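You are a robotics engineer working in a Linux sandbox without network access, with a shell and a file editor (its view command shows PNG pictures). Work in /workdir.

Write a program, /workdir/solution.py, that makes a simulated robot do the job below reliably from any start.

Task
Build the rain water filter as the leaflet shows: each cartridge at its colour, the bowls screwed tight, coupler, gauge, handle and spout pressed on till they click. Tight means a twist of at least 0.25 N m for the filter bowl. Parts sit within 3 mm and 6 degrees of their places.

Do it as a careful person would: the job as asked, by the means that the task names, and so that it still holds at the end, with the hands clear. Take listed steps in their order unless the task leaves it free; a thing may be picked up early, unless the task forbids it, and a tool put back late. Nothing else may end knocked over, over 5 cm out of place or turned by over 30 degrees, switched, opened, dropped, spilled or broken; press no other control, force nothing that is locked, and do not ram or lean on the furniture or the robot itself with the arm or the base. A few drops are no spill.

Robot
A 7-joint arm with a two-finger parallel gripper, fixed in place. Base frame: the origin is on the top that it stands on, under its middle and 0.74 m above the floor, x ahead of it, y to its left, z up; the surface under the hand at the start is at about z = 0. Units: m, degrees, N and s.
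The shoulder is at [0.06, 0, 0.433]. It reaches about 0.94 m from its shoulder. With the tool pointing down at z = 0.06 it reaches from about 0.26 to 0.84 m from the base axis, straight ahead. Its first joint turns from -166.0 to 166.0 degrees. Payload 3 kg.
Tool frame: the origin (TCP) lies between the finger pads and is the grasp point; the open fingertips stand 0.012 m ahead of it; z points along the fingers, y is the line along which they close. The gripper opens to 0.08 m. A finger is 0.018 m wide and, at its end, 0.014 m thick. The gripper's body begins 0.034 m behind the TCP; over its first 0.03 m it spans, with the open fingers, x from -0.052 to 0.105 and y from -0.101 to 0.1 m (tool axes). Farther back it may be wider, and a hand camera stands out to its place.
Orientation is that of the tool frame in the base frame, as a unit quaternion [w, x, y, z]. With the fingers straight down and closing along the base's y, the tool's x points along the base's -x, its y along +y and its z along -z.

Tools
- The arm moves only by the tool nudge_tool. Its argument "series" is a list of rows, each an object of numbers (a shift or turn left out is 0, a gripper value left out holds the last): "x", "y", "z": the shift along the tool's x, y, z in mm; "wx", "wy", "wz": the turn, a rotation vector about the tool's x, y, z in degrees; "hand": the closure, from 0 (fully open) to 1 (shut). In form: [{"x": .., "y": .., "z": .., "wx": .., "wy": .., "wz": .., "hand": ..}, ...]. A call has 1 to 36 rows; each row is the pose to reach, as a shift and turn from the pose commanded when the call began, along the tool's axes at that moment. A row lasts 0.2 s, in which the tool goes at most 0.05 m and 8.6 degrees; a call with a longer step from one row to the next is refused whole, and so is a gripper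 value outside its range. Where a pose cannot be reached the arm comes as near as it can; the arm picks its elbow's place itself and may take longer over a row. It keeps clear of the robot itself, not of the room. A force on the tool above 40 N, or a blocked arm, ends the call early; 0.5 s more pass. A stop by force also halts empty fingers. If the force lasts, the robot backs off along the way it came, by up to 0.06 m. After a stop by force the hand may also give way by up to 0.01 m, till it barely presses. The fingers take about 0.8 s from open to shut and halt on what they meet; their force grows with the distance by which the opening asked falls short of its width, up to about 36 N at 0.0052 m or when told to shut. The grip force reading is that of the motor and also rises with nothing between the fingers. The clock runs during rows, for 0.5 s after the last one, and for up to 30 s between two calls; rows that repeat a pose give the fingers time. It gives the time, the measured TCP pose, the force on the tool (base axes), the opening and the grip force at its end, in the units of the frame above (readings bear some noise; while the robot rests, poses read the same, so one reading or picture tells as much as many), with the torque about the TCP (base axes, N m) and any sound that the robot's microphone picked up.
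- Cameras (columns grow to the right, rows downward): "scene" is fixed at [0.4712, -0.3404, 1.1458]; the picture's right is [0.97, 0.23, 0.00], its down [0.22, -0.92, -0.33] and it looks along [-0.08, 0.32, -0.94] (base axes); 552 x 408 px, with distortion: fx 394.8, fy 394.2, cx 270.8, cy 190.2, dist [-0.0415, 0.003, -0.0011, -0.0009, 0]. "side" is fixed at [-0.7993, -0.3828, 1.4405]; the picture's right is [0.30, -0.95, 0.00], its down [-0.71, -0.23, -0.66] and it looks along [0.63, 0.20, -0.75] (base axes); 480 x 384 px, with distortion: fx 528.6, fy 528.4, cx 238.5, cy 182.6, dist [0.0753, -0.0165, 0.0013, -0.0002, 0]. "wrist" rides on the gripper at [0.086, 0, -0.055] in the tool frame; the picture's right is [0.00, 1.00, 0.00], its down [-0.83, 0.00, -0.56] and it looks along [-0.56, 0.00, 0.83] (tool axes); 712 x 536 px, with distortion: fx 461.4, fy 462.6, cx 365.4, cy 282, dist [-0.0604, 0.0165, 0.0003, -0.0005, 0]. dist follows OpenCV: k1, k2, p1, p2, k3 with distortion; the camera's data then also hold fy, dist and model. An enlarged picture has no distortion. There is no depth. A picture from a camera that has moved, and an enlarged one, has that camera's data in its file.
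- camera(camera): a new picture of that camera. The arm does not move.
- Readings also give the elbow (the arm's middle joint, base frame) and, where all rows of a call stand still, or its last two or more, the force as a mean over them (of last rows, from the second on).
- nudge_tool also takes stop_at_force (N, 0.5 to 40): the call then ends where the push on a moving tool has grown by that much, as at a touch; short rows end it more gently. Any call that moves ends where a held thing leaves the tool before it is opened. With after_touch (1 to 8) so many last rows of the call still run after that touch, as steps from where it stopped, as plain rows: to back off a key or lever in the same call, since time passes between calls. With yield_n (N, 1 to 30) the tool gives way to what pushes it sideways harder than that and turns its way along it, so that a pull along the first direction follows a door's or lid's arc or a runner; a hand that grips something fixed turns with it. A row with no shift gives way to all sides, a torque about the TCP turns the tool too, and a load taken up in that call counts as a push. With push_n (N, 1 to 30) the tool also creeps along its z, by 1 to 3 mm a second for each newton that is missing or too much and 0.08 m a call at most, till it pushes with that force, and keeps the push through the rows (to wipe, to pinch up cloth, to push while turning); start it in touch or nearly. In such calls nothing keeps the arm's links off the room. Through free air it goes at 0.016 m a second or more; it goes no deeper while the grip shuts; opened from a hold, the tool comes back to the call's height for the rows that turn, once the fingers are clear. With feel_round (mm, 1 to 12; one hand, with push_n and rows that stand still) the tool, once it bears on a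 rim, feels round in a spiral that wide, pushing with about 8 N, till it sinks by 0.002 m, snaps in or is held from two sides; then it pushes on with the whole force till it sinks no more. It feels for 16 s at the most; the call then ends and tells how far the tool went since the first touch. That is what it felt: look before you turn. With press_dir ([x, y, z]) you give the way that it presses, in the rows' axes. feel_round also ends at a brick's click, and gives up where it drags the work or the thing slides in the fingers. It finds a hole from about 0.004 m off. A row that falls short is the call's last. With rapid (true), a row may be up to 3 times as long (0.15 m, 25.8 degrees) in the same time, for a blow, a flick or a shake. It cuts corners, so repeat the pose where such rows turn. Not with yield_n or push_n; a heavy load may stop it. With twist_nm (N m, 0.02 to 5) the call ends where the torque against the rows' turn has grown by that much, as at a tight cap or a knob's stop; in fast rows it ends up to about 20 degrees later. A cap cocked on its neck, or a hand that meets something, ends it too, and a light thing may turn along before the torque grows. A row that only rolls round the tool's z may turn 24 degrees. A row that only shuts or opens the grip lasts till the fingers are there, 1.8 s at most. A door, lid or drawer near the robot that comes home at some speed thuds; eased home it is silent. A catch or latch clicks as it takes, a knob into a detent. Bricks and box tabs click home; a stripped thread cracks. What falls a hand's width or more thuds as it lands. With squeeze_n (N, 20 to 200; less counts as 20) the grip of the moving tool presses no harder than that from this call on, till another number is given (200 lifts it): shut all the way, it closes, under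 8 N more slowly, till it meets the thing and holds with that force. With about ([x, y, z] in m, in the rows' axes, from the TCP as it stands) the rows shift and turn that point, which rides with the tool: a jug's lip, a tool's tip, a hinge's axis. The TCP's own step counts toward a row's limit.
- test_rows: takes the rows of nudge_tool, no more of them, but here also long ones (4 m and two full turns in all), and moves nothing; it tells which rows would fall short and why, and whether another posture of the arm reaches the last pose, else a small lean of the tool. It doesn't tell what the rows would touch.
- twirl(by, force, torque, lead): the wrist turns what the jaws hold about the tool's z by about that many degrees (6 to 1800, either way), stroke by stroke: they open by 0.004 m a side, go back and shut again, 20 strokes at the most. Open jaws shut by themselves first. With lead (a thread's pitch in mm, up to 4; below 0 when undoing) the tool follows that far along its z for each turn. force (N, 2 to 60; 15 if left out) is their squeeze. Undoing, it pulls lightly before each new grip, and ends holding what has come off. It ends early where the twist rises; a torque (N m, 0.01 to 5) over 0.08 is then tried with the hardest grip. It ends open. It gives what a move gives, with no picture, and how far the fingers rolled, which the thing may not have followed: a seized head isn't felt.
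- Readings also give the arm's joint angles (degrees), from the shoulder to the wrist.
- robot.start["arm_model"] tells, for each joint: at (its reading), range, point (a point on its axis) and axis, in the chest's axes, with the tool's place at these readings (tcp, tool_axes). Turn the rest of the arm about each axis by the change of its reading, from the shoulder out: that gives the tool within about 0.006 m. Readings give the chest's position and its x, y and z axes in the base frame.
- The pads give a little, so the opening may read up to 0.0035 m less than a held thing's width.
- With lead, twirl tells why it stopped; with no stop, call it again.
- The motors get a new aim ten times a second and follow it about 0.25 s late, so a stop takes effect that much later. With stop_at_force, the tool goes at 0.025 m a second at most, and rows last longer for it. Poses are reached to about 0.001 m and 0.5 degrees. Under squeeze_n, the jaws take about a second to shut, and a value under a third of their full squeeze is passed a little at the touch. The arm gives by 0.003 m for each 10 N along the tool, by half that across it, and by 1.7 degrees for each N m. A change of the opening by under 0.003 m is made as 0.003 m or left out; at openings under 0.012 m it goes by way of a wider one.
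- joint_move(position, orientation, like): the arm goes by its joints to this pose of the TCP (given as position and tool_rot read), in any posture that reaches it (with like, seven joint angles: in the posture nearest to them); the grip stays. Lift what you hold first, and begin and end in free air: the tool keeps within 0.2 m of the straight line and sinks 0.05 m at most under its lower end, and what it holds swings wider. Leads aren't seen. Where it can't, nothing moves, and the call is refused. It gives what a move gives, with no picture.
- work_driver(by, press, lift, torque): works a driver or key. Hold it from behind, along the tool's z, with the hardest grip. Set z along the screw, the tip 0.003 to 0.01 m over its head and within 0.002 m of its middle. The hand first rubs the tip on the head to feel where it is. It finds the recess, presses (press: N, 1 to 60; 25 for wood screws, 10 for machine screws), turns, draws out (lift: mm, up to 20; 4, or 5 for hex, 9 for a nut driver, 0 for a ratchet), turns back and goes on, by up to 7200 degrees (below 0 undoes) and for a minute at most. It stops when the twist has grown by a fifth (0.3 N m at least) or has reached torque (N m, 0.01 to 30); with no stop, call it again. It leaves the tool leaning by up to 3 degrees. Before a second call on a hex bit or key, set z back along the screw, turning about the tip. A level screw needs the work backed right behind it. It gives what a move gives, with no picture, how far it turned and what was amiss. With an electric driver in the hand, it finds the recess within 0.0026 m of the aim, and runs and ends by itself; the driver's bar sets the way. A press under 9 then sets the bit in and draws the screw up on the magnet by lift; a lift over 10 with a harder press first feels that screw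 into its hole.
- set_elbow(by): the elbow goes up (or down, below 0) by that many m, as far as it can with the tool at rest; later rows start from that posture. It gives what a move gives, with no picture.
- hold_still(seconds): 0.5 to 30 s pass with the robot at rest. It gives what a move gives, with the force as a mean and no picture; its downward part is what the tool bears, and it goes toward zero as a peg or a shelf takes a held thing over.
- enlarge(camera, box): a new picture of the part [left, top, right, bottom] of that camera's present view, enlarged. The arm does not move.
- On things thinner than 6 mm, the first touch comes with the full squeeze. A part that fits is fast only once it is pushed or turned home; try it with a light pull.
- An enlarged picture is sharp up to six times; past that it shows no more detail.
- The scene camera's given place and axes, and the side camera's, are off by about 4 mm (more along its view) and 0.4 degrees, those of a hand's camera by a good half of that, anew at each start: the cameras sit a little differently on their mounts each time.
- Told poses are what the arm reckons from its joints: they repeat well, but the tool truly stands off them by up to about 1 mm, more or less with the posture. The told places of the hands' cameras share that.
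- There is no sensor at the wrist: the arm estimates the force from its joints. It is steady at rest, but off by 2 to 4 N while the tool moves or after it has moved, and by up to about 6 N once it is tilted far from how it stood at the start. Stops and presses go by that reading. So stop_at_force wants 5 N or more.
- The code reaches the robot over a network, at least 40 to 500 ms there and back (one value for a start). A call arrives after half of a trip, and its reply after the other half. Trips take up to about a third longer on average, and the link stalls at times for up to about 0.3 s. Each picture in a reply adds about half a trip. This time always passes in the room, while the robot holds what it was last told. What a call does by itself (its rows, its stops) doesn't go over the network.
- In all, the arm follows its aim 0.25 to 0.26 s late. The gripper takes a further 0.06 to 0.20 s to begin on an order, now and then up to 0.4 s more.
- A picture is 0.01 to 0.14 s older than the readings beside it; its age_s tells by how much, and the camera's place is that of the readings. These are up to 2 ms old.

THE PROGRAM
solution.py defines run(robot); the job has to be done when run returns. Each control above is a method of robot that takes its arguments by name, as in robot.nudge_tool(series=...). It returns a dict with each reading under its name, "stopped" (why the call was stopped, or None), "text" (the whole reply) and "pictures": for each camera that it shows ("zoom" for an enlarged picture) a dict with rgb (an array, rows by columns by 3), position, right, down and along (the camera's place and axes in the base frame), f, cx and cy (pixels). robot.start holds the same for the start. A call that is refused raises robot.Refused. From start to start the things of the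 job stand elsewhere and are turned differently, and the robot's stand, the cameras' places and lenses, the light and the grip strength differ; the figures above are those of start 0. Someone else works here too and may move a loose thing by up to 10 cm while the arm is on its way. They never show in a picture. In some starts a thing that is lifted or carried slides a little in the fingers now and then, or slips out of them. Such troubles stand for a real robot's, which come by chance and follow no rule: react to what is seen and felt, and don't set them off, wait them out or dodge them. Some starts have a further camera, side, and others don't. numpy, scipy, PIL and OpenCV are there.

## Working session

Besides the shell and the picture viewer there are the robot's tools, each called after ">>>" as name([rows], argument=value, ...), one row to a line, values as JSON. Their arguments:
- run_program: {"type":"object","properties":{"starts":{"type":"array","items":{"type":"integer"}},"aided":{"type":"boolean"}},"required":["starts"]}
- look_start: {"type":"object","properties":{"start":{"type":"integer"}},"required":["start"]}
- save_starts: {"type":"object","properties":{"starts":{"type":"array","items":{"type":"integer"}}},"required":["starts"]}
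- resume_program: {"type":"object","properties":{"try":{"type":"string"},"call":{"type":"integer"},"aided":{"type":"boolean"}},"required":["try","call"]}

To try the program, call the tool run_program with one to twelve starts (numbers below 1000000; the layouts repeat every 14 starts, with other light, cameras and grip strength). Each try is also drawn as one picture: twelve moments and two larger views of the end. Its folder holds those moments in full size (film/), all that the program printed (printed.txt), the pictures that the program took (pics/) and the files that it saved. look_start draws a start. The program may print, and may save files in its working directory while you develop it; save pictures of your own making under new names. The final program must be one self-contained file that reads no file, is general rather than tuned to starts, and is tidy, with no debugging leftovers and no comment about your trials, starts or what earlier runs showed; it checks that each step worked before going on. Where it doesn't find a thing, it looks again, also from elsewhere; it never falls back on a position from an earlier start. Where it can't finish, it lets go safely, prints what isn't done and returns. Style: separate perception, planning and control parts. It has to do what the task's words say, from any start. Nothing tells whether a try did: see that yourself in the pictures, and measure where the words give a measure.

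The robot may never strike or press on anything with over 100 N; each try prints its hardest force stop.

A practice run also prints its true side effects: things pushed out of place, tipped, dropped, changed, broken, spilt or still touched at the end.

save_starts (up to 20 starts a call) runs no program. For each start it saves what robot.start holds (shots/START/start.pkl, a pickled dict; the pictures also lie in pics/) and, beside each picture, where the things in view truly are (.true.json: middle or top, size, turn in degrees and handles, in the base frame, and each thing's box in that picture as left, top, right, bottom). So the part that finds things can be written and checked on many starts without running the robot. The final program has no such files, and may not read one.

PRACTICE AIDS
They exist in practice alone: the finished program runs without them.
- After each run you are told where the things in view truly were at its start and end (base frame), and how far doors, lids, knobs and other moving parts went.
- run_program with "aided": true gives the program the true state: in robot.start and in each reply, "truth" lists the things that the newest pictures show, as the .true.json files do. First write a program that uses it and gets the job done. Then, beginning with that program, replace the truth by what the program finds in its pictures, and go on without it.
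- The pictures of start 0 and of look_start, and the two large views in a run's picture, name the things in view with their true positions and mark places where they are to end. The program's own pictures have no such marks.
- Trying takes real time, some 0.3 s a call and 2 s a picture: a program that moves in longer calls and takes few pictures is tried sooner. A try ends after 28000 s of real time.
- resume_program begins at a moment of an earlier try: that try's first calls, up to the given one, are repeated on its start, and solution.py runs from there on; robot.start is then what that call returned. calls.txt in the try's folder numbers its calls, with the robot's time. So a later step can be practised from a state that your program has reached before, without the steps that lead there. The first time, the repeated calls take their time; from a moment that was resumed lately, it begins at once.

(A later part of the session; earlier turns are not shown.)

```bash
cd /workdir && cat src/c_kit.py src/i_hand.py
```

```text
# ======================================================================================
# The kit and the robot, as shapes (mm)
# ======================================================================================

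def cylinder(radius, bottom, top, paint=PLAIN, at=(0, 0, 0)):
    return Lathe([(0, bottom), (radius, bottom), (radius, top), (0, top)], paint, at)


def tube(inner, outer, bottom, top, paint=PLAIN, at=(0, 0, 0), smooth=()):
    return Lathe([(inner, bottom), (outer, bottom), (outer, top), (inner, top)], paint, at, smooth)


def at_mm(place):
    return (1000 * place[0], 1000 * place[1], 0)


class Kind:
    """A sort of thing: its shape and the ways in which it can rest on a level top.

    A rest is a turn about x and then about y, the usual one first; the leanings are poses that need a prop.
    Let go in a tipping pose, it falls into a more upright rest. The symmetry tells in how many turns about z
    the thing is the same. The stem is the length by which it sinks into a hole.
    """

    def __init__(self, name, shape, paint, rests=((0, 0),), symmetry=24, stem=0.0, reversible=False, tipping=()):
        self.name, self.shape, self.paint, self.stem, self.reversible = name, shape, paint, stem, reversible
        self.twins = [Pose(R=turn(Z, 360 * k / symmetry)) for k in range(symmetry)]
        self.round = all(isinstance(solid, Lathe) for solid in shape.solids)
        self.rests, self.tipping = ([self.on_level(turn(Y, about_y) @ turn(X, about_x)) for about_x, about_y in turns]
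                                    for turns in (rests, tipping))
        self.leanings = [self.on_level(turn(Y, tilt) @ turn(Z, spin))
                         for tilt in range(15, 90 if reversible else 180, 15) for spin in range(0, 360 // symmetry, 30)]

    def on_level(self, R):
        """The pose with a certain turn in which the thing's lowest point is at no height."""
        return Pose(-Z * (self.shape.points(self.shape.size / 20) @ R[2]).min(), R)

    def leans(self, pose):
        """Whether a pose is none of the rests, nor upright."""
        if self.round:
            return all(abs(angle_between(pose.axis * way, Z) - angle_between(rest.axis, Z)) > 2.0
                       for rest in self.rests for way in (1, -1)[:1 + self.reversible])
        ups = [Z] + [rest.R[2] for rest in self.rests]
        return all(angle_between((pose @ twin).R[2], up) > 2.0 for twin in self.twins for up in ups)

    def alike(self, pose):
        """The poses in which the thing is as good as at a given one."""
        return [pose @ twin for twin in self.twins]

    def nearest(self, pose, other):
        """The pose that is as good as a given one and turned the least from another."""
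        if self.reversible and pose.axis @ other.axis < 0:
            pose = pose @ Pose().turned(turn(X, 180), self.shape.centre)
        if len(self.twins) > 4:
            return Pose(pose.p, turn_onto(other.axis, pose.axis) @ other.R)
        return min(self.alike(pose), key=lambda twin: twin.gap_to(other)[1])


class Thing:
    """Something on the table, where it was last seen. A part that is built in is fixed."""

    def __init__(self, kind, pose, fixed=False):
        self.kind, self.pose, self.fixed = kind, pose, fixed
        self.shade = 0.0  # how bright it is, which tells the cartridges apart
        self.doubtful, self.seen_from = False, []  # whether it wants a look from near by, and whence it has had one

    @property
    def centre(self):
        return self.pose(self.kind.shape.centre)

    @property
    def body(self):
        return self.kind.shape, self.pose


# The manifold's x runs to its inlet, its y to the side with the colour labels.
DECK = 0.040
BOSS_X = (0.095, 0.0, -0.095)
INLET, GAUGE_PORT = (0.180, -0.028), (0.180, 0.028)
TAP_STEM, SPOUT_PORT = (-0.168, -0.030), (-0.182, 0.026)
LABEL_Y = 0.0435
DIAL_HEIGHT, DIAL_RADIUS = 0.038, 0.0132
DIAL_ARCS = ((-45, 9, (0.8, -0.35)), (9, 61, (0.8, 0.25)), (61, 225, (-0.15, 0.35)))  # from, to, tint
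THREAD_PITCH = 0.003
TIGHT = 0.75  # N m: the twist that a bowl must have, and as much again as its reading may be off

BOSSES = [Lathe([(0, 40), (24, 40), (24, 56), (23, 58), (7.4, 58), (7.4, 72), (5.8, 76), (0, 76)],
                at=at_mm((x, 0)), smooth=(1, 2)) for x in BOSS_X]
LABELS = [Block((1000 * x - 22, 37, 39.9), (1000 * x + 22, 50, 40.1)) for x in BOSS_X]
INLET_PIPE = Lathe([(6.5, 50), (10.55, 50), (10.55, 68.7), (9.4, 72), (6.5, 72)], BRASS, at_mm(INLET), (0, 2))
GAUGE_SOCKET = tube(5.5, 11, 40, 58, BLUE, at_mm(GAUGE_PORT), (0,))
SPOUT_SOCKET = tube(6.5, 12, 40, 62, BLUE, at_mm(SPOUT_PORT), (0,))
BLADE = Block((-172.5, -32.5, 51), (-163.5, -27.5, 64), BRASS, 0.7)
MANIFOLD = Kind("manifold", Shape(
    *BOSSES, *LABELS, INLET_PIPE, GAUGE_SOCKET, SPOUT_SOCKET, BLADE,
    unseen=[Block((-220, -55, 0), (220, 55, 39.7), rounding=4), Block((-242, -11, 0), (242, 11, 7)),
            cylinder(15, 40, 50, BRASS, at_mm(INLET)), cylinder(11, 40, 52, BRASS, at_mm(TAP_STEM))]),
    PLAIN, symmetry=1)

# A part's origin is the middle of its foot, its z its axis as it is built in.
SEAL = Kind("seal", Shape(tube(25.1, 29.7, 0, 4.5, RED)), RED, [(0, 0), (0, 90)], reversible=True,
            tipping=[(0, 60), (0, 72)])
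CARTRIDGE = Kind("cartridge", Shape(tube(9, 18.8, 0, 90)), PLAIN, [(0, 0), (0, 90)], reversible=True)
PLUG = Kind("plug", Shape(
    Lathe([(0, 0), (6.5, 0), (8, 2), (8, 10), (17.5, 10), (17.5, 13), (7, 14), (7, 27), (6, 28), (0, 28)],
          BLUE, smooth=(2, 3))), BLUE, [(0, 0), (0, 41), (0, 127), (0, 180)], stem=0.010, tipping=[(0, 60)])
STRAINER = Kind("strainer", Shape(
    Lathe([(0, 0), (5, 0), (6, 2), (6, 10), (9.8, 10), (9.8, 12), (6.15, 12), (6.15, 26), (3.9, 28), (0, 28)],
          smooth=(2, 3))), PLAIN, [(0, 0), (0, 65), (0, 104)], stem=0.010)
BOWL = Kind("bowl", Shape(
    tube(24.6, 29.3, 0, 17, BLUE, smooth=(3,)),
    Lathe([(24.6, 17), (28.2, 17), (28.2, 125), (22, 130), (0, 130), (0, 126), (24.6, 124)], GLASS,
          smooth=(0, 1, 3, 6))), GLASS, [(0, 0), (0, 90), (0, 180)])
BOWL_END_ON = Shape(  # the two rings that show from beyond its closed end: its mouth and its shoulder
    tube(24.6, 24.7, 0, 0.1, smooth=(1, 2, 3)), tube(28.1, 28.2, 124.9, 125, smooth=(0, 1, 3)))
COUPLER = Kind("coupler", Shape(
    Lathe([(11, 0), (15.9, 0), (15.9, 19), (14.7, 21), (14.7, 47), (7.45, 51), (6.2, 57), (7.45, 57), (6.2, 65),
           (7.45, 65), (5.8, 73), (0, 73), (0, 42), (11, 42)], GREEN, smooth=(0, 2, 3, 6, 8, 13))),
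    GREEN, [(0, 0), (0, 90)])
GAUGE = Kind("gauge", Shape(
    Lathe([(0, 23), (20, 23), (20, 38), (17.7, 38), (0, 38)]),
    Lathe([(0, 0), (5, 0), (5, 16), (9, 16), (9, 23), (0, 23)], BRASS)),
    PLAIN, [(0, 57), (0, 90), (0, 180), (0, 0)], symmetry=1, stem=0.016)
HANDLE = Kind("handle", Shape(
    Block((-23, -4.2, 16), (23, 4.2, 32), BLUE, 2.5), Block((-9.7, -7.8, 0), (9.7, 7.8, 16.2), BLUE, 0.7)),
    BLUE, [(0, 0), (103, 0), (180, 0), (0, 51)], symmetry=2, tipping=[(15, 0)])
NECK = [(0, 0, 44), (0, 0, 125), (0.8, 0, 132), (4, 0, 139.5), (11, 0, 147), (20, 0, 151.3), (30, 0, 152.3),
        (40, 0, 151.3), (49, 0, 147), (56, 0, 139.5), (59.2, 0, 132), (60, 0, 125), (60, 0, 117)]
SPOUT = Kind("spout", Shape(
    Lathe([(0, 0), (6, 0), (6, 18), (11, 18), (11, 42), (4.8, 46), (0, 46)]),
    *[Rod(start, end, 4.8) for start, end in zip(NECK, NECK[1:])]),
    PLAIN, [(93.5, 0), (-93.5, 0)], symmetry=1, stem=0.018)

PARTS = {BOWL: 3, SEAL: 3, COUPLER: 1, PLUG: 3, CARTRIDGE: 3, GAUGE: 1, HANDLE: 1, SPOUT: 1, STRAINER: 1}
# Where the fingers may pinch a part: the ends of the line between the pads, the width there,
# the turns about z of the closing direction (0 is along y), and a cost.
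GRIPS = {
    CARTRIDGE: [((0, 0, 60), (0, 0, 90), 37.6, [0], 0.0), ((0, 0, 25), (0, 0, 60), 37.6, [0], 0.4)],
    PLUG: [((0, 0, 15), (0, 0, 28), 14, [0], 0.0), ((0, 0, 10), (0, 0, 13), 35, [0], 1.5)],
    STRAINER: [((0, 0, 13), (0, 0, 26), 12.3, [0], 0.0), ((0, 0, 10), (0, 0, 12), 19.6, [0], 2.5)],
    BOWL: [((0, 0, 97), (0, 0, 125), 58.6, [0], 0.0), ((0, 0, 50), (0, 0, 85), 58.6, [0], 0.0),
           ((0, 0, 2), (0, 0, 20), 58.6, [0], 0.5)],
    COUPLER: [((0, 0, 28), (0, 0, 47), 29.4, [0], 0.0), ((0, 0, 2), (0, 0, 19), 31.8, [0], 1.5),
              ((0, 0, 56), (0, 0, 72), 14.9, [0], 2.0)],
    GAUGE: [((0, 0, 24), (0, 0, 38), 40, range(0, 360, 15), 0.0), ((0, 0, 1), (0, 0, 16), 10, range(0, 360, 30), 1.5)],
    HANDLE: [((x, 0, 18), (x, 0, 32), 8.4, [0], abs(x) / 10) for x in (0, -7, 7, -14, 14)]
    + [((0, y, 18), (0, y, 32), 46, [90, 270][:1 + bool(y)], 0.5 + y / 3) for y in (0, 3)]
    + [((0, 0, 1), (0, 0, 15), 19.4, [90], 1.5)],
    SPOUT: [((0, 0, 120), (4, 0, 139.5), 9.6, [0, 180], 0.3), ((0, 0, 60), (0, 0, 110), 9.6, range(0, 360, 30), 0.2),
            ((0, 0, 22), (0, 0, 42), 22, range(0, 360, 30), 0.0)]}

# The furniture of the job: the table, the block of fittings, the seals' rack and the leaflet's board.
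TABLE_TOP = np.array([(-1, -1, 0), (1, -1, 0), (1, 1, 0), (-1, 1, 0)]) * (0.725, 0.435, 0)
HOLDER_TOP, HOLDER_PITCH = 0.025, 0.062
HOLDER = Kind("block of fittings", Shape(Block((-93, -93, 0), (93, 93, 25), WOOD)), WOOD, symmetry=4)
RACK_TOP = 0.016
RACK = Kind("rack", Shape(Block((-140, -29, 0), (140, 29, 7), WOOD), Block((-141, -8, 7), (141, 8, 16), WOOD)),
            WOOD, symmetry=2)
BOARD = Kind("leaflet", Shape(
    Leaning(Block((-210, -2, 0), (210, 0, 300)), Pose((0, 0.097, 0.001), turn(X, 30))),
    unseen=[Block((-210, -97, 0), (210, 95, 2)),
            Leaning(Block((-128, -12, 0), (128, 0, 262)), Pose((0, -0.075, 0), turn(X, -5)))]),
    PLAIN, symmetry=1)

# The robot's stand in the base frame, its hand in the tool's frame, and balls round its links.
STAND = Kind("stand", Shape(
    Block((-190, -134, 0), (146, 215, 100)), cylinder(45, 100, 120, at=(-160, 165, 0)),
    Block((-95, -95, 100), (60, 95, 200)), cylinder(62, 100, 500, at=(60, 0, 0)),
    Lathe([(0, 100), (85, 100), (75, 130), (62, 240), (0, 240)], at=(60, 0, 0))), PLAIN, symmetry=1)
POLE = np.array([-0.16, 0.165])
FOOT, FOOT_RADIUS = np.array([0.06, 0.0, 0.16]), 0.1  # the ball about the arm's foot that nothing may enter
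JAW_RANGE, FINGER_TIP = 0.08, 0.012
HAND = Shape(Block((-21, -102, -112), (21, 102, -34)), Block((-52, -17, -85), (-21, 17, -48)),
             Block((77, -15, -82), (110, 15, -50)), Rod((25, 0, -95), (85, 0, -72), 12),
             cylinder(44, -170, -108), Block((-28, -88, -150), (28, 0, -112)))
CAMERA = Pose((0.0856, 0.0, -0.0536), np.column_stack([Y, unit([-0.827, 0, -0.562]), unit([-0.562, 0, 0.827])]))
ARM_BALLS = [  # link, middle, radius
    (2, (0, 0, -80), 60), (2, (80, 40, 0), 65), (3, (0, 0, 40), 65), (3, (-80, 80, 0), 62),
    (4, (0, 0, -220), 60), (4, (0, 50, -170), 50), (4, (0, 80, -120), 36), (4, (0, 85, -70), 36),
    (4, (0, 70, 0), 58), (5, (0, 0, 0), 56), (5, (85, 30, 0), 54), (5, (85, -10, 0), 52)]
WRIST_BALLS = slice(5, None)
SELF_MARGIN = 0.012  # the arm keeps at least this far from itself


@functools.cache
def fingers(gap_mm):
    """The two fingers at an opening, in the tool's frame."""
    return Shape(*[Block((-width, side * (gap_mm / 2 + inner), back), (width, side * (gap_mm / 2 + outer), front))
                   for side in (-1, 1) for width, inner, outer, back, front
                   in ((9, 0, 15, -6, 12), (11, 8, 19, -14, -6), (12, 10, 25, -34, -14))])


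class Seat:
    """Where a part goes, in the manifold's frame.

    Heights are in mm: that of its foot when it is home, when it meets the seat's mouth, and when it is let go.
    The pushes (N) are tried in turn to set it.
    """

    def __init__(self, name, kind, place, home, mouth, let_go=None, pushes=(30.0, 36.0), clicks=False, yaw=0.0):
        self.name, self.kind, self.pushes, self.clicks = name, kind, pushes, clicks
        self.pose = Pose((*place, home / 1000), turn(Z, yaw))
        self.depth, self.proud = (mouth - home) / 1000, ((let_go or home) - home) / 1000
        self.seen_within = 0.004 if clicks or kind is BOWL else 0.0025  # a part that seems to sit higher is not home


def on_bosses(kind, *heights, **more):
    return [Seat(f"{kind.name} {number}", kind, (x, 0), *heights, **more) for number, x in enumerate(BOSS_X, 1)]


SEAL_SEATS, CARTRIDGE_SEATS = on_bosses(SEAL, 40, 58, 58), on_bosses(CARTRIDGE, 58, 76, pushes=(12.0, 30.0))
PLUG_SEATS, BOWL_SEATS = on_bosses(PLUG, 138, 148), on_bosses(BOWL, 45, 58, 52, pushes=(8.0,))
STRAINER_SEAT = Seat("strainer", STRAINER, INLET, 62, 72)
LEAFLET = [  # the steps in their order, each with its seats
    SEAL_SEATS, CARTRIDGE_SEATS, PLUG_SEATS, BOWL_SEATS, [STRAINER_SEAT],
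    [Seat("coupler", COUPLER, INLET, 50, 74, clicks=True),
     Seat("gauge", GAUGE, GAUGE_PORT, 42, 58, clicks=True, yaw=180)],
    [Seat("spout", SPOUT, SPOUT_PORT, 44, 62, clicks=True, yaw=90),
     Seat("handle", HANDLE, TAP_STEM, 52, 64, clicks=True)]]
# ======================================================================================
# Control: the robot's calls, the handling of one part, and the job as a whole
# ======================================================================================

class Setback(Exception):
    """A step has not gone as planned."""


class Refusal(Setback):
    """The robot has refused a call."""


class Bump(Setback):
    """The arm has met something where the air was thought to be free."""


class Hand:
    """The robot's calls, with its last readings and the sounds that it has heard."""

    GIVE_ALONG, GIVE_ACROSS = 0.0003, 0.00015  # how far the arm yields to each newton
    TOUCH, BUMP = 6.0, 11.0  # forces that end a move

    def __init__(self, robot):
        self.robot, self.reading, self.sounds = robot, robot.start, []

    def call(self, name, **arguments):
        try:
            reply = getattr(self.robot, name)(**arguments)
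        except self.robot.Refused as refused:
            raise Refusal(f"{name} was refused: {refused}") from refused
        if "joint angles" in reply:
            self.reading = reply
        if reply.get("heard"):
            self.sounds.append(str(reply["heard"]))
        return reply

    @property
    def tool(self):
        return Pose.of_reading(self.reading)

    @property
    def q(self):
        return np.array(self.reading["joint angles"], float)

    @property
    def gap(self):
        return self.reading["finger_gap"]

    @property
    def force(self):
        return np.array(self.reading["ft_force"], float)

    def heard(self, *sounds):
        return any(sound in heard for sound in sounds for heard in self.sounds)

    def rows(self, poses, origin=None):
        back = (origin or self.tool).inverse()
        return [dict(zip(("x", "y", "z", "wx", "wy", "wz"), map(float, [*(1000 * step.p), *rotation_vector(step.R)])))
                for step in (back @ pose for pose in poses)]

    def way(self, poses, length, angle=6.0):
        return [pose for start, end in zip([self.tool, *poses], poses) for pose in start.line_to(end, length, angle)]

    def can_follow(self, *poses):
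        return not self.call("test_rows", series=self.rows(self.way(poses, 0.03, 15)[:36])).get("would fall short")

    def move(self, *poses, guard=BUMP, length=0.008):
        """Goes straight through some poses and stops at a rise in force; tells whether it got there."""
        way = self.way(poses, length)
        for first in range(0, len(way), 34):
            some = way[first:first + 34]
            if self.call("nudge_tool", series=self.rows(some + some[-1:]), stop_at_force=guard)["stopped"]:
                return False
        distance, angle = self.tool.gap_to(poses[-1])
        return distance < 0.002 + guard * self.GIVE_ALONG and angle < 2.5

    def swing(self, arm, goal, halvings=2):
        """Goes to a posture by the joints, in pieces short enough for their way to be known."""
        start = self.q
        pieces = int(np.abs(goal - start)[:6].max() / 55) + 1
        for q in np.linspace(start, goal, pieces + 1)[1:]:
            pose = arm.tool(q)
            try:
                reply = self.call("joint_move", position=list(map(float, pose.p)), orientation=pose.quaternion(),
                                  like=list(map(float, q)))
            except Refusal:
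                if not (halvings and all(self.swing(arm, stop, halvings - 1) for stop in ((self.q + q) / 2, q))):
                    return False
            else:
                if reply["stopped"]:
                    raise Bump("the arm was stopped on its way")
        return True

    def open_to(self, gap):
        """Sets the opening, again if a stop has halted the fingers."""
        for _ in range(3 * (abs(gap - self.gap) > 0.0015)):
            if not self.call("nudge_tool", series=[{"hand": float(1 - gap / JAW_RANGE)}])["stopped"]:
                break

    def shut(self, squeeze=200.0):
        self.call("nudge_tool", series=[{"hand": 1.0}] * 3, squeeze_n=squeeze)

    def give(self, force):
        """How far the arm yields to a force."""
        axis = self.tool.axis
        return self.GIVE_ACROSS * force + (self.GIVE_ALONG - self.GIVE_ACROSS) * axis * (axis @ force)

    def shift(self, by):
        """A short, slow shift of the aim, for work in touch."""
        self.call("nudge_tool", series=self.rows(self.way([self.tool.shifted(by)], 0.0005) + [self.tool.shifted(by)]))

    def press(self, free, limit, floor, done=lambda: False):
        """Presses straight down till the push stays at a limit, it is done, or the tool is at a floor.

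        The force is reckoned from its reading in free air. Sideways force is given way to.
        """
        for _ in range(24):
            load, height = self.force - free, self.tool.p[2]
            if done() or height < floor:
                break
            sideways = load * (1, 1, 0) * max(1 - 3.0 / max(np.linalg.norm(load[:2]), 1e-6), 0)
            more = np.clip(limit + 1.0 - load[2], 0, 10)
            self.shift(self.give(0.7 * sideways - more * Z) if load[2] > 3 or load[2] + more > limit
                       else self.give(0.7 * sideways) - 0.002 * Z)
            if load[2] > limit - 3 and height - self.tool.p[2] < 0.0002:
                break

    def feel_for_hole(self):
        """Feels round while it presses down lightly; tells whether what it holds has found a hole."""
        down = (-Z @ self.tool.R).tolist()
        reply = self.call("nudge_tool", series=[{}] * 3, push_n=8.0, feel_round=4.0, press_dir=down)
        return "sank" in (reply["stopped"] or "")

    def relax(self, free):
        """Takes the load off the tool, by halves so that it does not come to pull."""
        for _ in range(5):
            if np.linalg.norm(self.force - free) > 4.0:
                self.shift(self.give(0.55 * (self.force - free)))

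    def twist(self, start, axle, angle, lead=0.0, **stops):
        """Turns clockwise from a pose about an upright axle, sinking by a lead each turn; tells if it was stopped."""
        arc = [start.turned(turn(Z, -part), axle).shifted(-Z * lead * part / 360) for part in steps(0, angle, 5.0)[1:]]
        return bool(self.call("nudge_tool", series=self.rows(arc, start), **stops)["stopped"])

    def picture(self):
        height, width = 536, 712
        return self.call("enlarge", camera="wrist", box=[0, 0, width, height])["pictures"]["zoom"]
```

```bash
cd /workdir && cat dev/lib.py dev/ed.py dev/build.py; ls dev; ls runs | tail -20
```

```text
import pickle,glob,time,json,sys
for _f in sorted(glob.glob('/workdir/src/*.py'))+['/workdir/dev/ortho.py']: exec(compile(open(_f).read(),_f,'exec'))
np.set_printoptions(suppress=True,linewidth=200,precision=4)
def undistorted(p):
    if 'dist' not in p or not np.any(p['dist']): return p
    K=np.array([[p['f'],0,p['cx']],[0,p.get('fy',p['f']),p['cy']],[0,0,1]]); q=dict(p); q['rgb']=cv2.undistort(p['rgb'],K,np.array(p['dist'],float)); q.pop('dist'); return q
def truth_of(i):
    T={}
    for f in glob.glob(f'/workdir/shots/{i}/pics/*.true.json'):
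        for t in json.load(open(f))['things']: T[(t['name'],tuple(t['centre']))]=t
    return list(T.values())
PAL=np.array([(200,200,200),(255,220,150),(255,60,0),(0,200,0),(0,0,255),(0,220,255),(60,140,200),(30,40,70)],float)
def paint_pic(v): return (np.einsum('khw,kc->hwc',v.paints/255.,PAL)).astype(np.uint8)
def sweep_of(i):
    d=glob.glob(f'/workdir/runs/0[12][09]_start{14+i}/calls.pkl')[0]; C=pickle.load(open(d,'rb')); out=[]; last=None
    for n,kw,r in C:
        if n=='enlarge':
            if kw['camera']=='wrist': out.append((r['pictures']['zoom'],last))
        else: last=r
    return out
def sweep_views(i,**kw): return [View(p,hand=[(fingers(80),Pose.of_reading(r)),(HAND_BODY,Pose.of_reading(r))][:1],**kw) for p,r in sweep_of(i)]
HAND_BODY=None
KINDS={k.name:k for k in globals().copy().values() if isinstance(k,Kind)}
def furn(i):
    cast,tab,T=pickle.load(open('/tmp/furn.pkl','rb'))[i]
    return sweep_views(i,cast=cast),tab,[Thing(KINDS[n],Pose(p,R)) for n,p,R in T]
def furn2(i):
    cast,tab,T,m=pickle.load(open('/tmp/furn2.pkl','rb'))[i]
    return sweep_views(i,cast=cast,mount=Pose(*m)),tab,[Thing(KINDS[n],Pose(p,R)) for n,p,R in T]
def crops(V,p,half=.08,size=260,items=(),n=3):
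    out=[]
    for v in sorted(V,key=lambda v:np.linalg.norm(v.project(p)-v.size/2)):
        u=v.project(p)
        if not v.contains(u) or not v.visible(p[None])[0]: continue
        h=half/v.pixel_size(p); sc=size/2/h; im=overlay(v,items,sc,False)
        out.append(cv2.getRectSubPix(im,(size,size),tuple((u*sc).astype(float)))[::-1,::-1])
    return out[:n]
def scene_of(i):
    tab,T=pickle.load(open(f'/workdir/dev/scene{i}.pkl','rb')); S=Scene(); S.table=tab; S.things=[Thing(KINDS[n],Pose(p,R),n in('stand','manifold')) for n,p,R in T]; return S
TNAMES={'seal':'bowl seal','cartridge':'cartridge','plug':'plug','strainer':'strainer','bowl':'filter bowl','coupler':'coupler','gauge':'gauge','handle':'handle','spout':'spout'}
def true_scene(i):
    S=scene_of(i); TR=truth_of(i); old=S.things[5:]; S.things=S.things[:5]
    for k in PARTS:
        for t in [x for x in TR if x['name'].endswith(TNAMES[k.name])]:
            c=np.array(t['centre']); R=turn(Z,t['yaw'])
            if t['tilt']>5:
                o=min([x for x in old if x.kind is k],key=lambda x:np.linalg.norm(x.centre-c)); a=o.pose.axis*(1 if abs(angle_between(o.pose.axis,Z)-t['tilt'])<10 else -1)
                rest=min(k.rests,key=lambda r:abs(angle_between(r.axis,Z)-t['tilt'])); P=Pose(R=turn(Z,bearing(a)))@rest; P=P.shifted((c-P(k.shape.centre))*[1,1,0])
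            else: P=Pose([c[0],c[1],t['foot_top_z'][0]],R)
            if k is not SPOUT: S.things.append(Thing(k,P)); S.things[-1].name=t['name']
        if len(S.of(k))<PARTS[k] and k is not SPOUT: S.things+=[x for x in old if x.kind is k]
    for t in S.things[:5]: t.pose.p[2]=0
    g=S.of(GAUGE)[0].pose; H=Pose([*g.p[:2],0],g.R); S.of(HOLDER)[0].pose=H; S.things.append(Thing(SPOUT,H@Pose([.062,.062,.007])))
    return S
def seats_of(M):
    out=[(SEAL,M@Pose([x,0,.04])) for x in BOSS_X]+[(CARTRIDGE,M@Pose([x,0,.058])) for x in BOSS_X]+[(PLUG,M@Pose([x,0,.138])) for x in BOSS_X]+[(BOWL,M@Pose([x,0,.045])) for x in BOSS_X]
    return out+[(STRAINER,M@Pose([*INLET,.062])),(COUPLER,M@Pose([*INLET,.05])),(GAUGE,M@Pose([*GAUGE_PORT,.042],turn(Z,180))),(SPOUT,M@Pose([*SPOUT_PORT,.044],turn(Z,90))),(HANDLE,M@Pose([*TAP_STEM,.052]))]
def stream(path):
    f=open(path,'rb')
    while True:
        try: yield pickle.load(f)
        except EOFError: return
def pic_of(run,n):
    for m,name,kw,r in stream(f'/workdir/runs/{run}/calls.pkl'):
        if m==n:
            z=dict(r['pictures']['zoom']); z['rgb']=cv2.imdecode(np.frombuffer(z['rgb'],np.uint8),-1); return z
def crop_at(run,n,p,half=.05,size=400,items=()):
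    v=View(pic_of(run,n),Pose(),(0.05,-0.005)); p=np.array(p,float); u=v.project(p); h=half/v.pixel_size(p); sc=size/2/h
    im=cv2.getRectSubPix(overlay(v,items,sc,False),(size,size),tuple((u*sc).astype(float)))[::-1,::-1].copy(); cv2.putText(im,str(n),(3,14),0,.5,(0,255,255),1); return im
def state_at(run,n):
    import io
    NAMED={k.name:k for k in list(globals().values()) if isinstance(k,Kind)}; NAMED.update({"seat "+s.name:s for st in LEAFLET for s in st}); NAMED.update({k:v for k,v in globals().items() if isinstance(v,type)})
    class U(pickle.Unpickler):
        def persistent_load(s,k): return NAMED[k]
    p=f'/workdir/runs/{run}/state_{n:04d}.pkl'
    b=next((b for m,b in stream(f'/workdir/runs/{run}/looks.pkl') if m==n),None) or open(p,'rb').read()
    return U(io.BytesIO(b)).load()
def view_at(run,n,st=None):
    st=st or state_at(run,n); last=None
    for m,name,kw,r in stream(f'/workdir/runs/{run}/calls.pkl'):
        if 'joint angles' in r: last=r
        if m==n: break
    z=dict(r['pictures']['zoom']); z['rgb']=cv2.imdecode(np.frombuffer(z['rgb'],np.uint8),-1)
    v=View(z,st['mount'],st['cast'],[(fingers(round(1000*last['finger_gap'])),Pose.of_reading(last))]); v.tool=Pose.of_reading(last); v.n=n; return v
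def looks_of(run): return [m for m,b in stream(f'/workdir/runs/{run}/looks.pkl')]
def vcrop(v,p,half=.05,size=330,items=(),occ=()):
    p=np.array(p,float); u=v.project(p); h=half/v.pixel_size(p); sc=size/2/h
    im=cv2.getRectSubPix(overlay(v,items,sc,False,occ),(size,size),tuple((u*sc).astype(float)))[::-1,::-1].copy(); cv2.putText(im,str(getattr(v,'n','')),(3,14),0,.5,(0,255,255),1); return im
def show(run,ns,kind,half=.06,size=380,cols=4,pt=None):
    ims=[]; V={}; last=None
    for m,name,kw,r in stream(f'/workdir/runs/{run}/calls.pkl'):
        if 'joint angles' in r: last=r
        if m in ns: V[m]=(r,last)
    for n in ns:
        st=state_at(run,n); r,last=V[n]; z=dict(r['pictures']['zoom']); z['rgb']=cv2.imdecode(np.frombuffer(z['rgb'],np.uint8),-1)
        v=View(z,st['mount'],st['cast'],[(fingers(round(1000*last['finger_gap'])),Pose.of_reading(last))]); v.n=n; tool=Pose.of_reading(last)
        if half is None: im=cv2.resize(overlay(v,[t.body for t in st['scene'].things if t.kind is kind],1,False),(size,size*536//712))[::-1,::-1].copy(); cv2.putText(im,str(n),(3,14),0,.5,(0,255,255),1); ims.append(im); continue
        T=st['scene'].of(kind); g=st['held'] if st['held'] is not None and st['held'].kind is kind else min(T,key=lambda t:np.linalg.norm((t.centre-tool.p)[:2]))
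        ims.append(vcrop(v,g.centre if pt is None else pt,half=half,size=size,items=[g.body]))
    mont(ims,cols)
def plan_pic(S,c,half=.2,size=500,but=(),marks=()):
    sp=Space(S,but); c=np.array(c,float); n=size
    xs=np.linspace(half,-half,n); P=np.dstack([c[0]+xs[:,None]+0*xs[None],c[1]+xs[None]+0*xs[:,None],np.zeros((n,n))])
    h=sp.maps[0][sp.cells(P)]; im=cv2.applyColorMap(np.uint8(np.clip(np.sqrt(np.maximum(h,0)/.16),0,1)*255),cv2.COLORMAP_TURBO)
    for m in marks:
        u=(int((half-(m[1]-c[1]))/2/half*n),int((half-(m[0]-c[0]))/2/half*n)); cv2.circle(im,u,3,(255,255,255),-1)
    return im
def sub(f,a,b,n=1):
    f='/workdir/src/'+[x for x in __import__('os').listdir('/workdir/src') if x.startswith(f)][0] if '/' not in f else f
    s=open(f).read(); assert s.count(a)>=1,(f,a); open(f,'w').write(s.replace(a,b,n))
def between(f,a,b,new):
    f='/workdir/src/'+[x for x in __import__('os').listdir('/workdir/src') if x.startswith(f)][0] if '/' not in f else f
    s=open(f).read(); i=s.index(a); j=s.index(b,i+1) if b else len(s); open(f,'w').write(s[:i]+new+s[j:])
"""build.py final | dev [until=NAME] [resume=runs/X/state_N.pkl] [extra=file]"""
import pickle,sys,glob,base64,re
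o=dict(a.split('=',1) for a in sys.argv[2:]); s=''.join(open(f).read().rstrip('\n')+'\n\n\n' for f in sorted(glob.glob('/workdir/src/*.py'))).rstrip('\n')+'\n'
if sys.argv[1]=='dev':
    r=(int(re.search(r'state_(\d+)',o['resume']).group(1)),base64.b64encode(open(o['resume'],'rb').read()).decode(),base64.b64encode(pickle.dumps({k:v for k,v in pickle.load(open('/workdir/shots/5/start.pkl','rb')).items() if k in('arm_model','chest position')})).decode()) if 'resume' in o else None
    s+=open('/workdir/dev/tail.py').read()+'UNTIL=%r\nRESUME=%r\n'%(o.get('until'),r)+(open(o['extra']).read() if 'extra' in o else '')
open('/workdir/solution.py','w').write(s); compile(s,'s','exec')
build.py
bundle.py
calls.py
drops.py
ed.py
exp_head.py
exp_lib.py
explore_lib.py
fk_test.py
heldset.py
kin0.py
lib.py
lint.py
lm.py
mk.sh
mont.py
ortho.py
scene0.pkl
scene1.pkl
scene10.pkl
scene11.pkl
scene12.pkl
scene2.pkl
scene3.pkl
scene4.pkl
scene5.pkl
scene6.pkl
scene7.pkl
scene8.pkl
scene9.pkl
spy.py
stops.py
t1.py
t2.py
t3.py
t4.py
t5.py
t6.py
t7.py
t8.py
tail.py
040_start73
040_start74
040_start75
040_start77
040_start79
040_start81
041_start82
041_start83
041_start84
041_start85
041_start94
041_start97
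042_start100
042_start102
042_start105
042_start108
042_start111
042_start98
043_start122
043_start131
```

```bash
cd /workdir && cat dev/tail.py dev/calls.py dev/drops.py; cat runs/043_start122/printed.txt | head -40; cat runs/043_start131/printed.txt | head -40; ls runs/043_start131 runs/042_start98 | head -60
```

```text
# ---- development only ----
import pickle, io, time, traceback, base64, sys
np.set_printoptions(suppress=True, linewidth=200, precision=4)
_NAMED = {k.name: k for k in list(globals().values()) if isinstance(k, Kind)}
_NAMED.update({"seat " + s.name: s for step in LEAFLET for s in step})
_NAMED.update({k: v for k, v in list(globals().items()) if isinstance(v, type) and v.__module__ == Pose.__module__})
_IDS = {id(v): k for k, v in _NAMED.items()}
class _P(pickle.Pickler):
    def persistent_id(s, o): return _IDS.get(id(o))
class _U(pickle.Unpickler):
    def persistent_load(s, k): return _NAMED[k]
def _dumps(o):
    f = io.BytesIO(); _P(f).dump(o); return f.getvalue()
def _loads(b): return _U(io.BytesIO(b)).load()
class Spy:
    def __init__(s, robot, first=0): s.robot = robot; s.Refused = robot.Refused; s.n = first; s.start = robot.start; s.f = open('calls.pkl', 'wb'); s.t0 = time.time()
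    def __getattr__(s, name):
        def f(**kw):
            s.n += 1
            try: r = getattr(s.robot, name)(**kw)
            except s.Refused as e:
                pickle.dump((s.n, name, kw, {'refused': str(e)}), s.f); _log('refused', name, str(e)[:80]); raise
            q = dict(r)
            if name == 'enlarge':
                z = dict(r['pictures']['zoom']); z['rgb'] = cv2.imencode('.png', z['rgb'])[1].tobytes(); q['pictures'] = {'zoom': z}
            pickle.dump((s.n, name, kw, q), s.f); s.f.flush()
            if r.get('stopped') or r.get('heard'): _log(name, 'STOP', str(r.get('stopped'))[:70], r.get('heard'), 'F', r.get('ft_force'), 'p', r.get('position'))
            return r
        return f
_S = {}
def _log(*a):
    if 'spy' in _S: print('%4d %4.0f' % (_S['spy'].n, time.time() - _S['spy'].t0), *a, file=_S['log'], flush=True)
_print = print
def print(*a, **k):
    if 'file' not in k: _log('>>', *a)
    _print(*a, **k)
def _trace(owner, name, show):
    inner = owner[name] if isinstance(owner, dict) else getattr(owner, name)
    def f(*a, **k):
        r = inner(*a, **k)
        try: _log(name, show(r, *a, **k))
        except Exception as e: _log(name, 'show failed', e)
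        return r
    owner.__setitem__(name, f) if isinstance(owner, dict) else setattr(owner, name, f)
def _d(a, b):
    d = a.inverse() @ b; return '%s %s' % ((d.p * 1000).round(1), rotation_vector(d.R).round(1))
def _st(s): return s and 'cost %.1f tilt %.0f w %.0f pitch %.0f p %s q %s' % (s.cost, angle_between(s.tool.axis, -Z), s.grasp.width * 1000, s.grasp.pitch, (s.tool.p * 1000).round(), s.posture.round())
_trace(globals(), 'fit_held', lambda r, v, p, t: '%s %.2f d %s %s' % (p.kind.name, r.support, ((r.pose.p - p.pose.p) @ t.R * 1000).round(1), (rotation_vector(r.pose.R @ p.pose.R.T) @ t.R).round(1)))
_trace(Scene, 'correction', lambda r, s, v, t, p, h=None: '%s %s %s' % (t.kind.name, ((r(p) - p) * 1000).round(2), rotation_vector(r.R).round(2)))
_trace(Scene, 'find_again', lambda r, s, v, p, th: '%s %s' % (p.kind.name, r and '%s d %s tilt %.0f' % ((r.p * 1000).round(1), ((r.p - p.pose.p) * 1000).round(1), angle_between(r.axis, Z))))
_trace(Scene, 'calibrate', lambda r, s, *a: _d(Pose(), r) + ' manifold %s %.2f' % (s.manifold.pose.p, bearing(s.manifold.pose.R[:, 0])))
_trace(Scene, 'find_parts', lambda r, s, v: 'missing %s' % [k.name for k in s.missing()])
_trace(Scene, 'height_at', lambda r, s, v, p, *a: '%s %s' % (p.kind.name, r and round(r * 1000, 1)))
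_trace(Scene, 'study', lambda r, s, v, t: '%s %s doubt %s shade %.2f' % (t.kind.name, (t.centre * 1000).round(), t.doubtful, t.shade))
_trace(Hand, 'twist', lambda r, s, st, ax, a, *b, **k: '%.0f %s Tz %.2f F %s off %s' % (a, r, s.reading['torque'][2], s.force, ((s.tool.p - ax)[:2] * 1000).round(1)))
_trace(Worker, 'enter', lambda r, s, st: _st(st))
_trace(Hand, 'shut', lambda r, s, *a: 'gap %.1f force %s' % (s.gap * 1000, s.reading['grip_force']))
_trace(Hand, 'press', lambda r, s, free, limit, floor, *a: 'limit %s load %s over floor %.1f' % (limit, (s.force - free).round(1), (s.tool.p[2] - floor) * 1000))
_look = Worker.look
def _look2(s):
    v = _look(s); pickle.dump((s.hand.robot.n, _dumps(_state(s))), _S['looks']); _S['looks'].flush(); return v
Worker.look = _look2
def _state(job): return {k: v for k, v in job.__dict__.items() if k != 'hand'}
_attempt = Job.attempt
def _attempt2(s, name, *a):
    import resource; _log('=====', name, '[%d MB]' % (resource.getrusage(0).ru_maxrss // 1024)); open('state_%04d.pkl' % s.hand.robot.n, 'wb').write(_dumps(_state(s)))
    if UNTIL and name.startswith(UNTIL): s.finish = lambda: None; raise SystemExit
    return _attempt(s, name, *a)
Job.attempt = _attempt2
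_init = Job.__init__
def _init2(s, robot):
    if RESUME: robot.start = dict(_loads(base64.b64decode(RESUME[2])), **robot.start)
    _init(s, robot)
    if RESUME: s.__dict__.update(_loads(base64.b64decode(RESUME[1]))); s.hand.call('hold_still', seconds=0.5)
Job.__init__ = _init2
_run = run
def run(robot):
    _S.update(spy=Spy(robot, RESUME[0] if RESUME else 0), log=open('log.txt', 'w'), looks=open('looks.pkl', 'wb'))
    try: _run(_S['spy'])
    except SystemExit: pass
    except Exception: print(traceback.format_exc()[-900:])
    _log('end')
import pickle,sys,numpy as np
np.set_printoptions(suppress=True,linewidth=200,precision=1)
f=open(f'/workdir/runs/{sys.argv[1]}/calls.pkl','rb'); a,b=int(sys.argv[2]),int(sys.argv[3])
while True:
    try: n,name,kw,r=pickle.load(f)
    except EOFError: break
    if a<=n<=b and 'position' in r:
        k={x:y for x,y in kw.items() if x not in('series','position','orientation','like')}
        last=kw.get('series',[{}])[-1]
        print(n,name[:5],len(kw.get('series',[])),'t%.1f'%r.get('time_s',0),{x:round(y,1) for x,y in last.items() if abs(y)>.05},k,'p',np.array(r['position'])*1000,'F',np.array(r['ft_force']),'T',np.round(r['torque'],2).tolist(),'gap %.1f'%(r['finger_gap']*1000),(r['stopped'] or '')[:int(sys.argv[4]) if len(sys.argv)>4 else 30],r.get('heard') or '')

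# practice only: lets chosen parts fall once, to exercise the recovery
_R = np.random.default_rng()
_TODO = [STRAINER, COUPLER, GAUGE, SPOUT, HANDLE]
_enter = Worker.enter
def _enter2(s, station):
    if s.held and s.held.kind in _TODO and len(s.built) >= 12:
        _TODO.remove(s.held.kind); where = _R.choice(['start', 'mid', 'mid', 'end'])
        if where == 'end': s.go(station.posture)
        if where == 'mid':
            stops = s.planner().route(s.hand.q, station.posture, s.carried())
            if stops:
                k = _R.integers(len(stops))
                for stop in stops[:k]: s.hand.swing(s.arm, stop)
                s.hand.swing(s.arm, s.hand.q + (stops[k] - s.hand.q) * _R.uniform(.3, .9))
        print('DROP', s.held.kind.name, where, (s.hand.tool.p * 1000).round())
        s.hand.open_to(min(s.hand.gap + 0.012, 0.08)); s.hand.call('hold_still', seconds=1.0); s.hand.shut()
        s.check_hold()
    return _enter(s, station)
Worker.enter = _enter2
def _build_all(s):
    while s.open_seats():
        seat = s.next_seat()
        if s.attempt(seat.name, s.build, seat): s.shunned.clear()
        else:
            s.setbacks[seat] += 1
            if s.setbacks[seat] >= 7:
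                print('GIVEN UP', seat.name)
                if len(s.built) < 12: return False
                s.built[seat] = None; s.begun.pop(seat, None); _S['gave'] = 1
    return 'gave' not in _S
Job.build_all = _build_all
clearing: it lies otherwise than it seemed
seal 2: it has slipped out of the fingers
seal 2: the hand cannot get at it
seal 2: the hand cannot get at it
seal 2: it is not yet home
seal 2: it is not yet home
seal 1: the hand cannot get at it
seal 1: the hand cannot get at it
seal 1: the hand cannot get at it
seal 1: the hand cannot get at it
seal 1: the hand cannot get at it
seal 2: it is not yet home
seal 2: it is not yet home
seal 2: it is not yet home
seal 2: it is not yet home
seal 2: it is not yet home
seal 1: the hand cannot get at it
seal 1: the hand cannot get at it
seal 1: the hand cannot get at it
seal 1: the hand cannot get at it
seal 1: the hand cannot get at it
seal 2: it is not yet home
seal 2: it is not yet home
Not done: seal 1, seal 2, cartridge 1, cartridge 2, cartridge 3, plug 1, plug 2, plug 3, bowl 1, bowl 2, bowl 3, strainer, coupler, gauge, spout, handle
bowl 1: it is not where it was
bowl 1: it has slipped out of the fingers
strainer: it has slipped out of the fingers
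gauge: it lies otherwise than it seemed
gauge: the hand cannot get at it
gauge: the hand cannot get at it
gauge: the hand cannot get at it
gauge: the hand cannot get at it
gauge: the hand cannot get at it
gauge: the hand cannot get at it
gauge: the hand cannot get at it
gauge: the hand cannot get at it
gauge: the hand cannot get at it
gauge: the hand cannot get at it
gauge: the hand cannot get at it
Not done: gauge, spout, handle
runs/042_start98:
calls.pkl
calls.txt
film
film.png
log.txt
looks.pkl
pics
printed.txt
solution.py
state_0000.pkl
state_0052.pkl
state_0094.pkl
state_0145.pkl
state_0193.pkl
state_0239.pkl
state_0268.pkl
state_0295.pkl
state_0322.pkl
state_0358.pkl
state_0390.pkl
state_0428.pkl
state_0440.pkl
state_0537.pkl
state_0613.pkl
state_0619.pkl
state_0630.pkl
state_0634.pkl
state_0636.pkl
state_0638.pkl
state_0641.pkl
state_0644.pkl

runs/043_start131:
calls.txt
film
film.png
pics
printed.txt
solution.py
```

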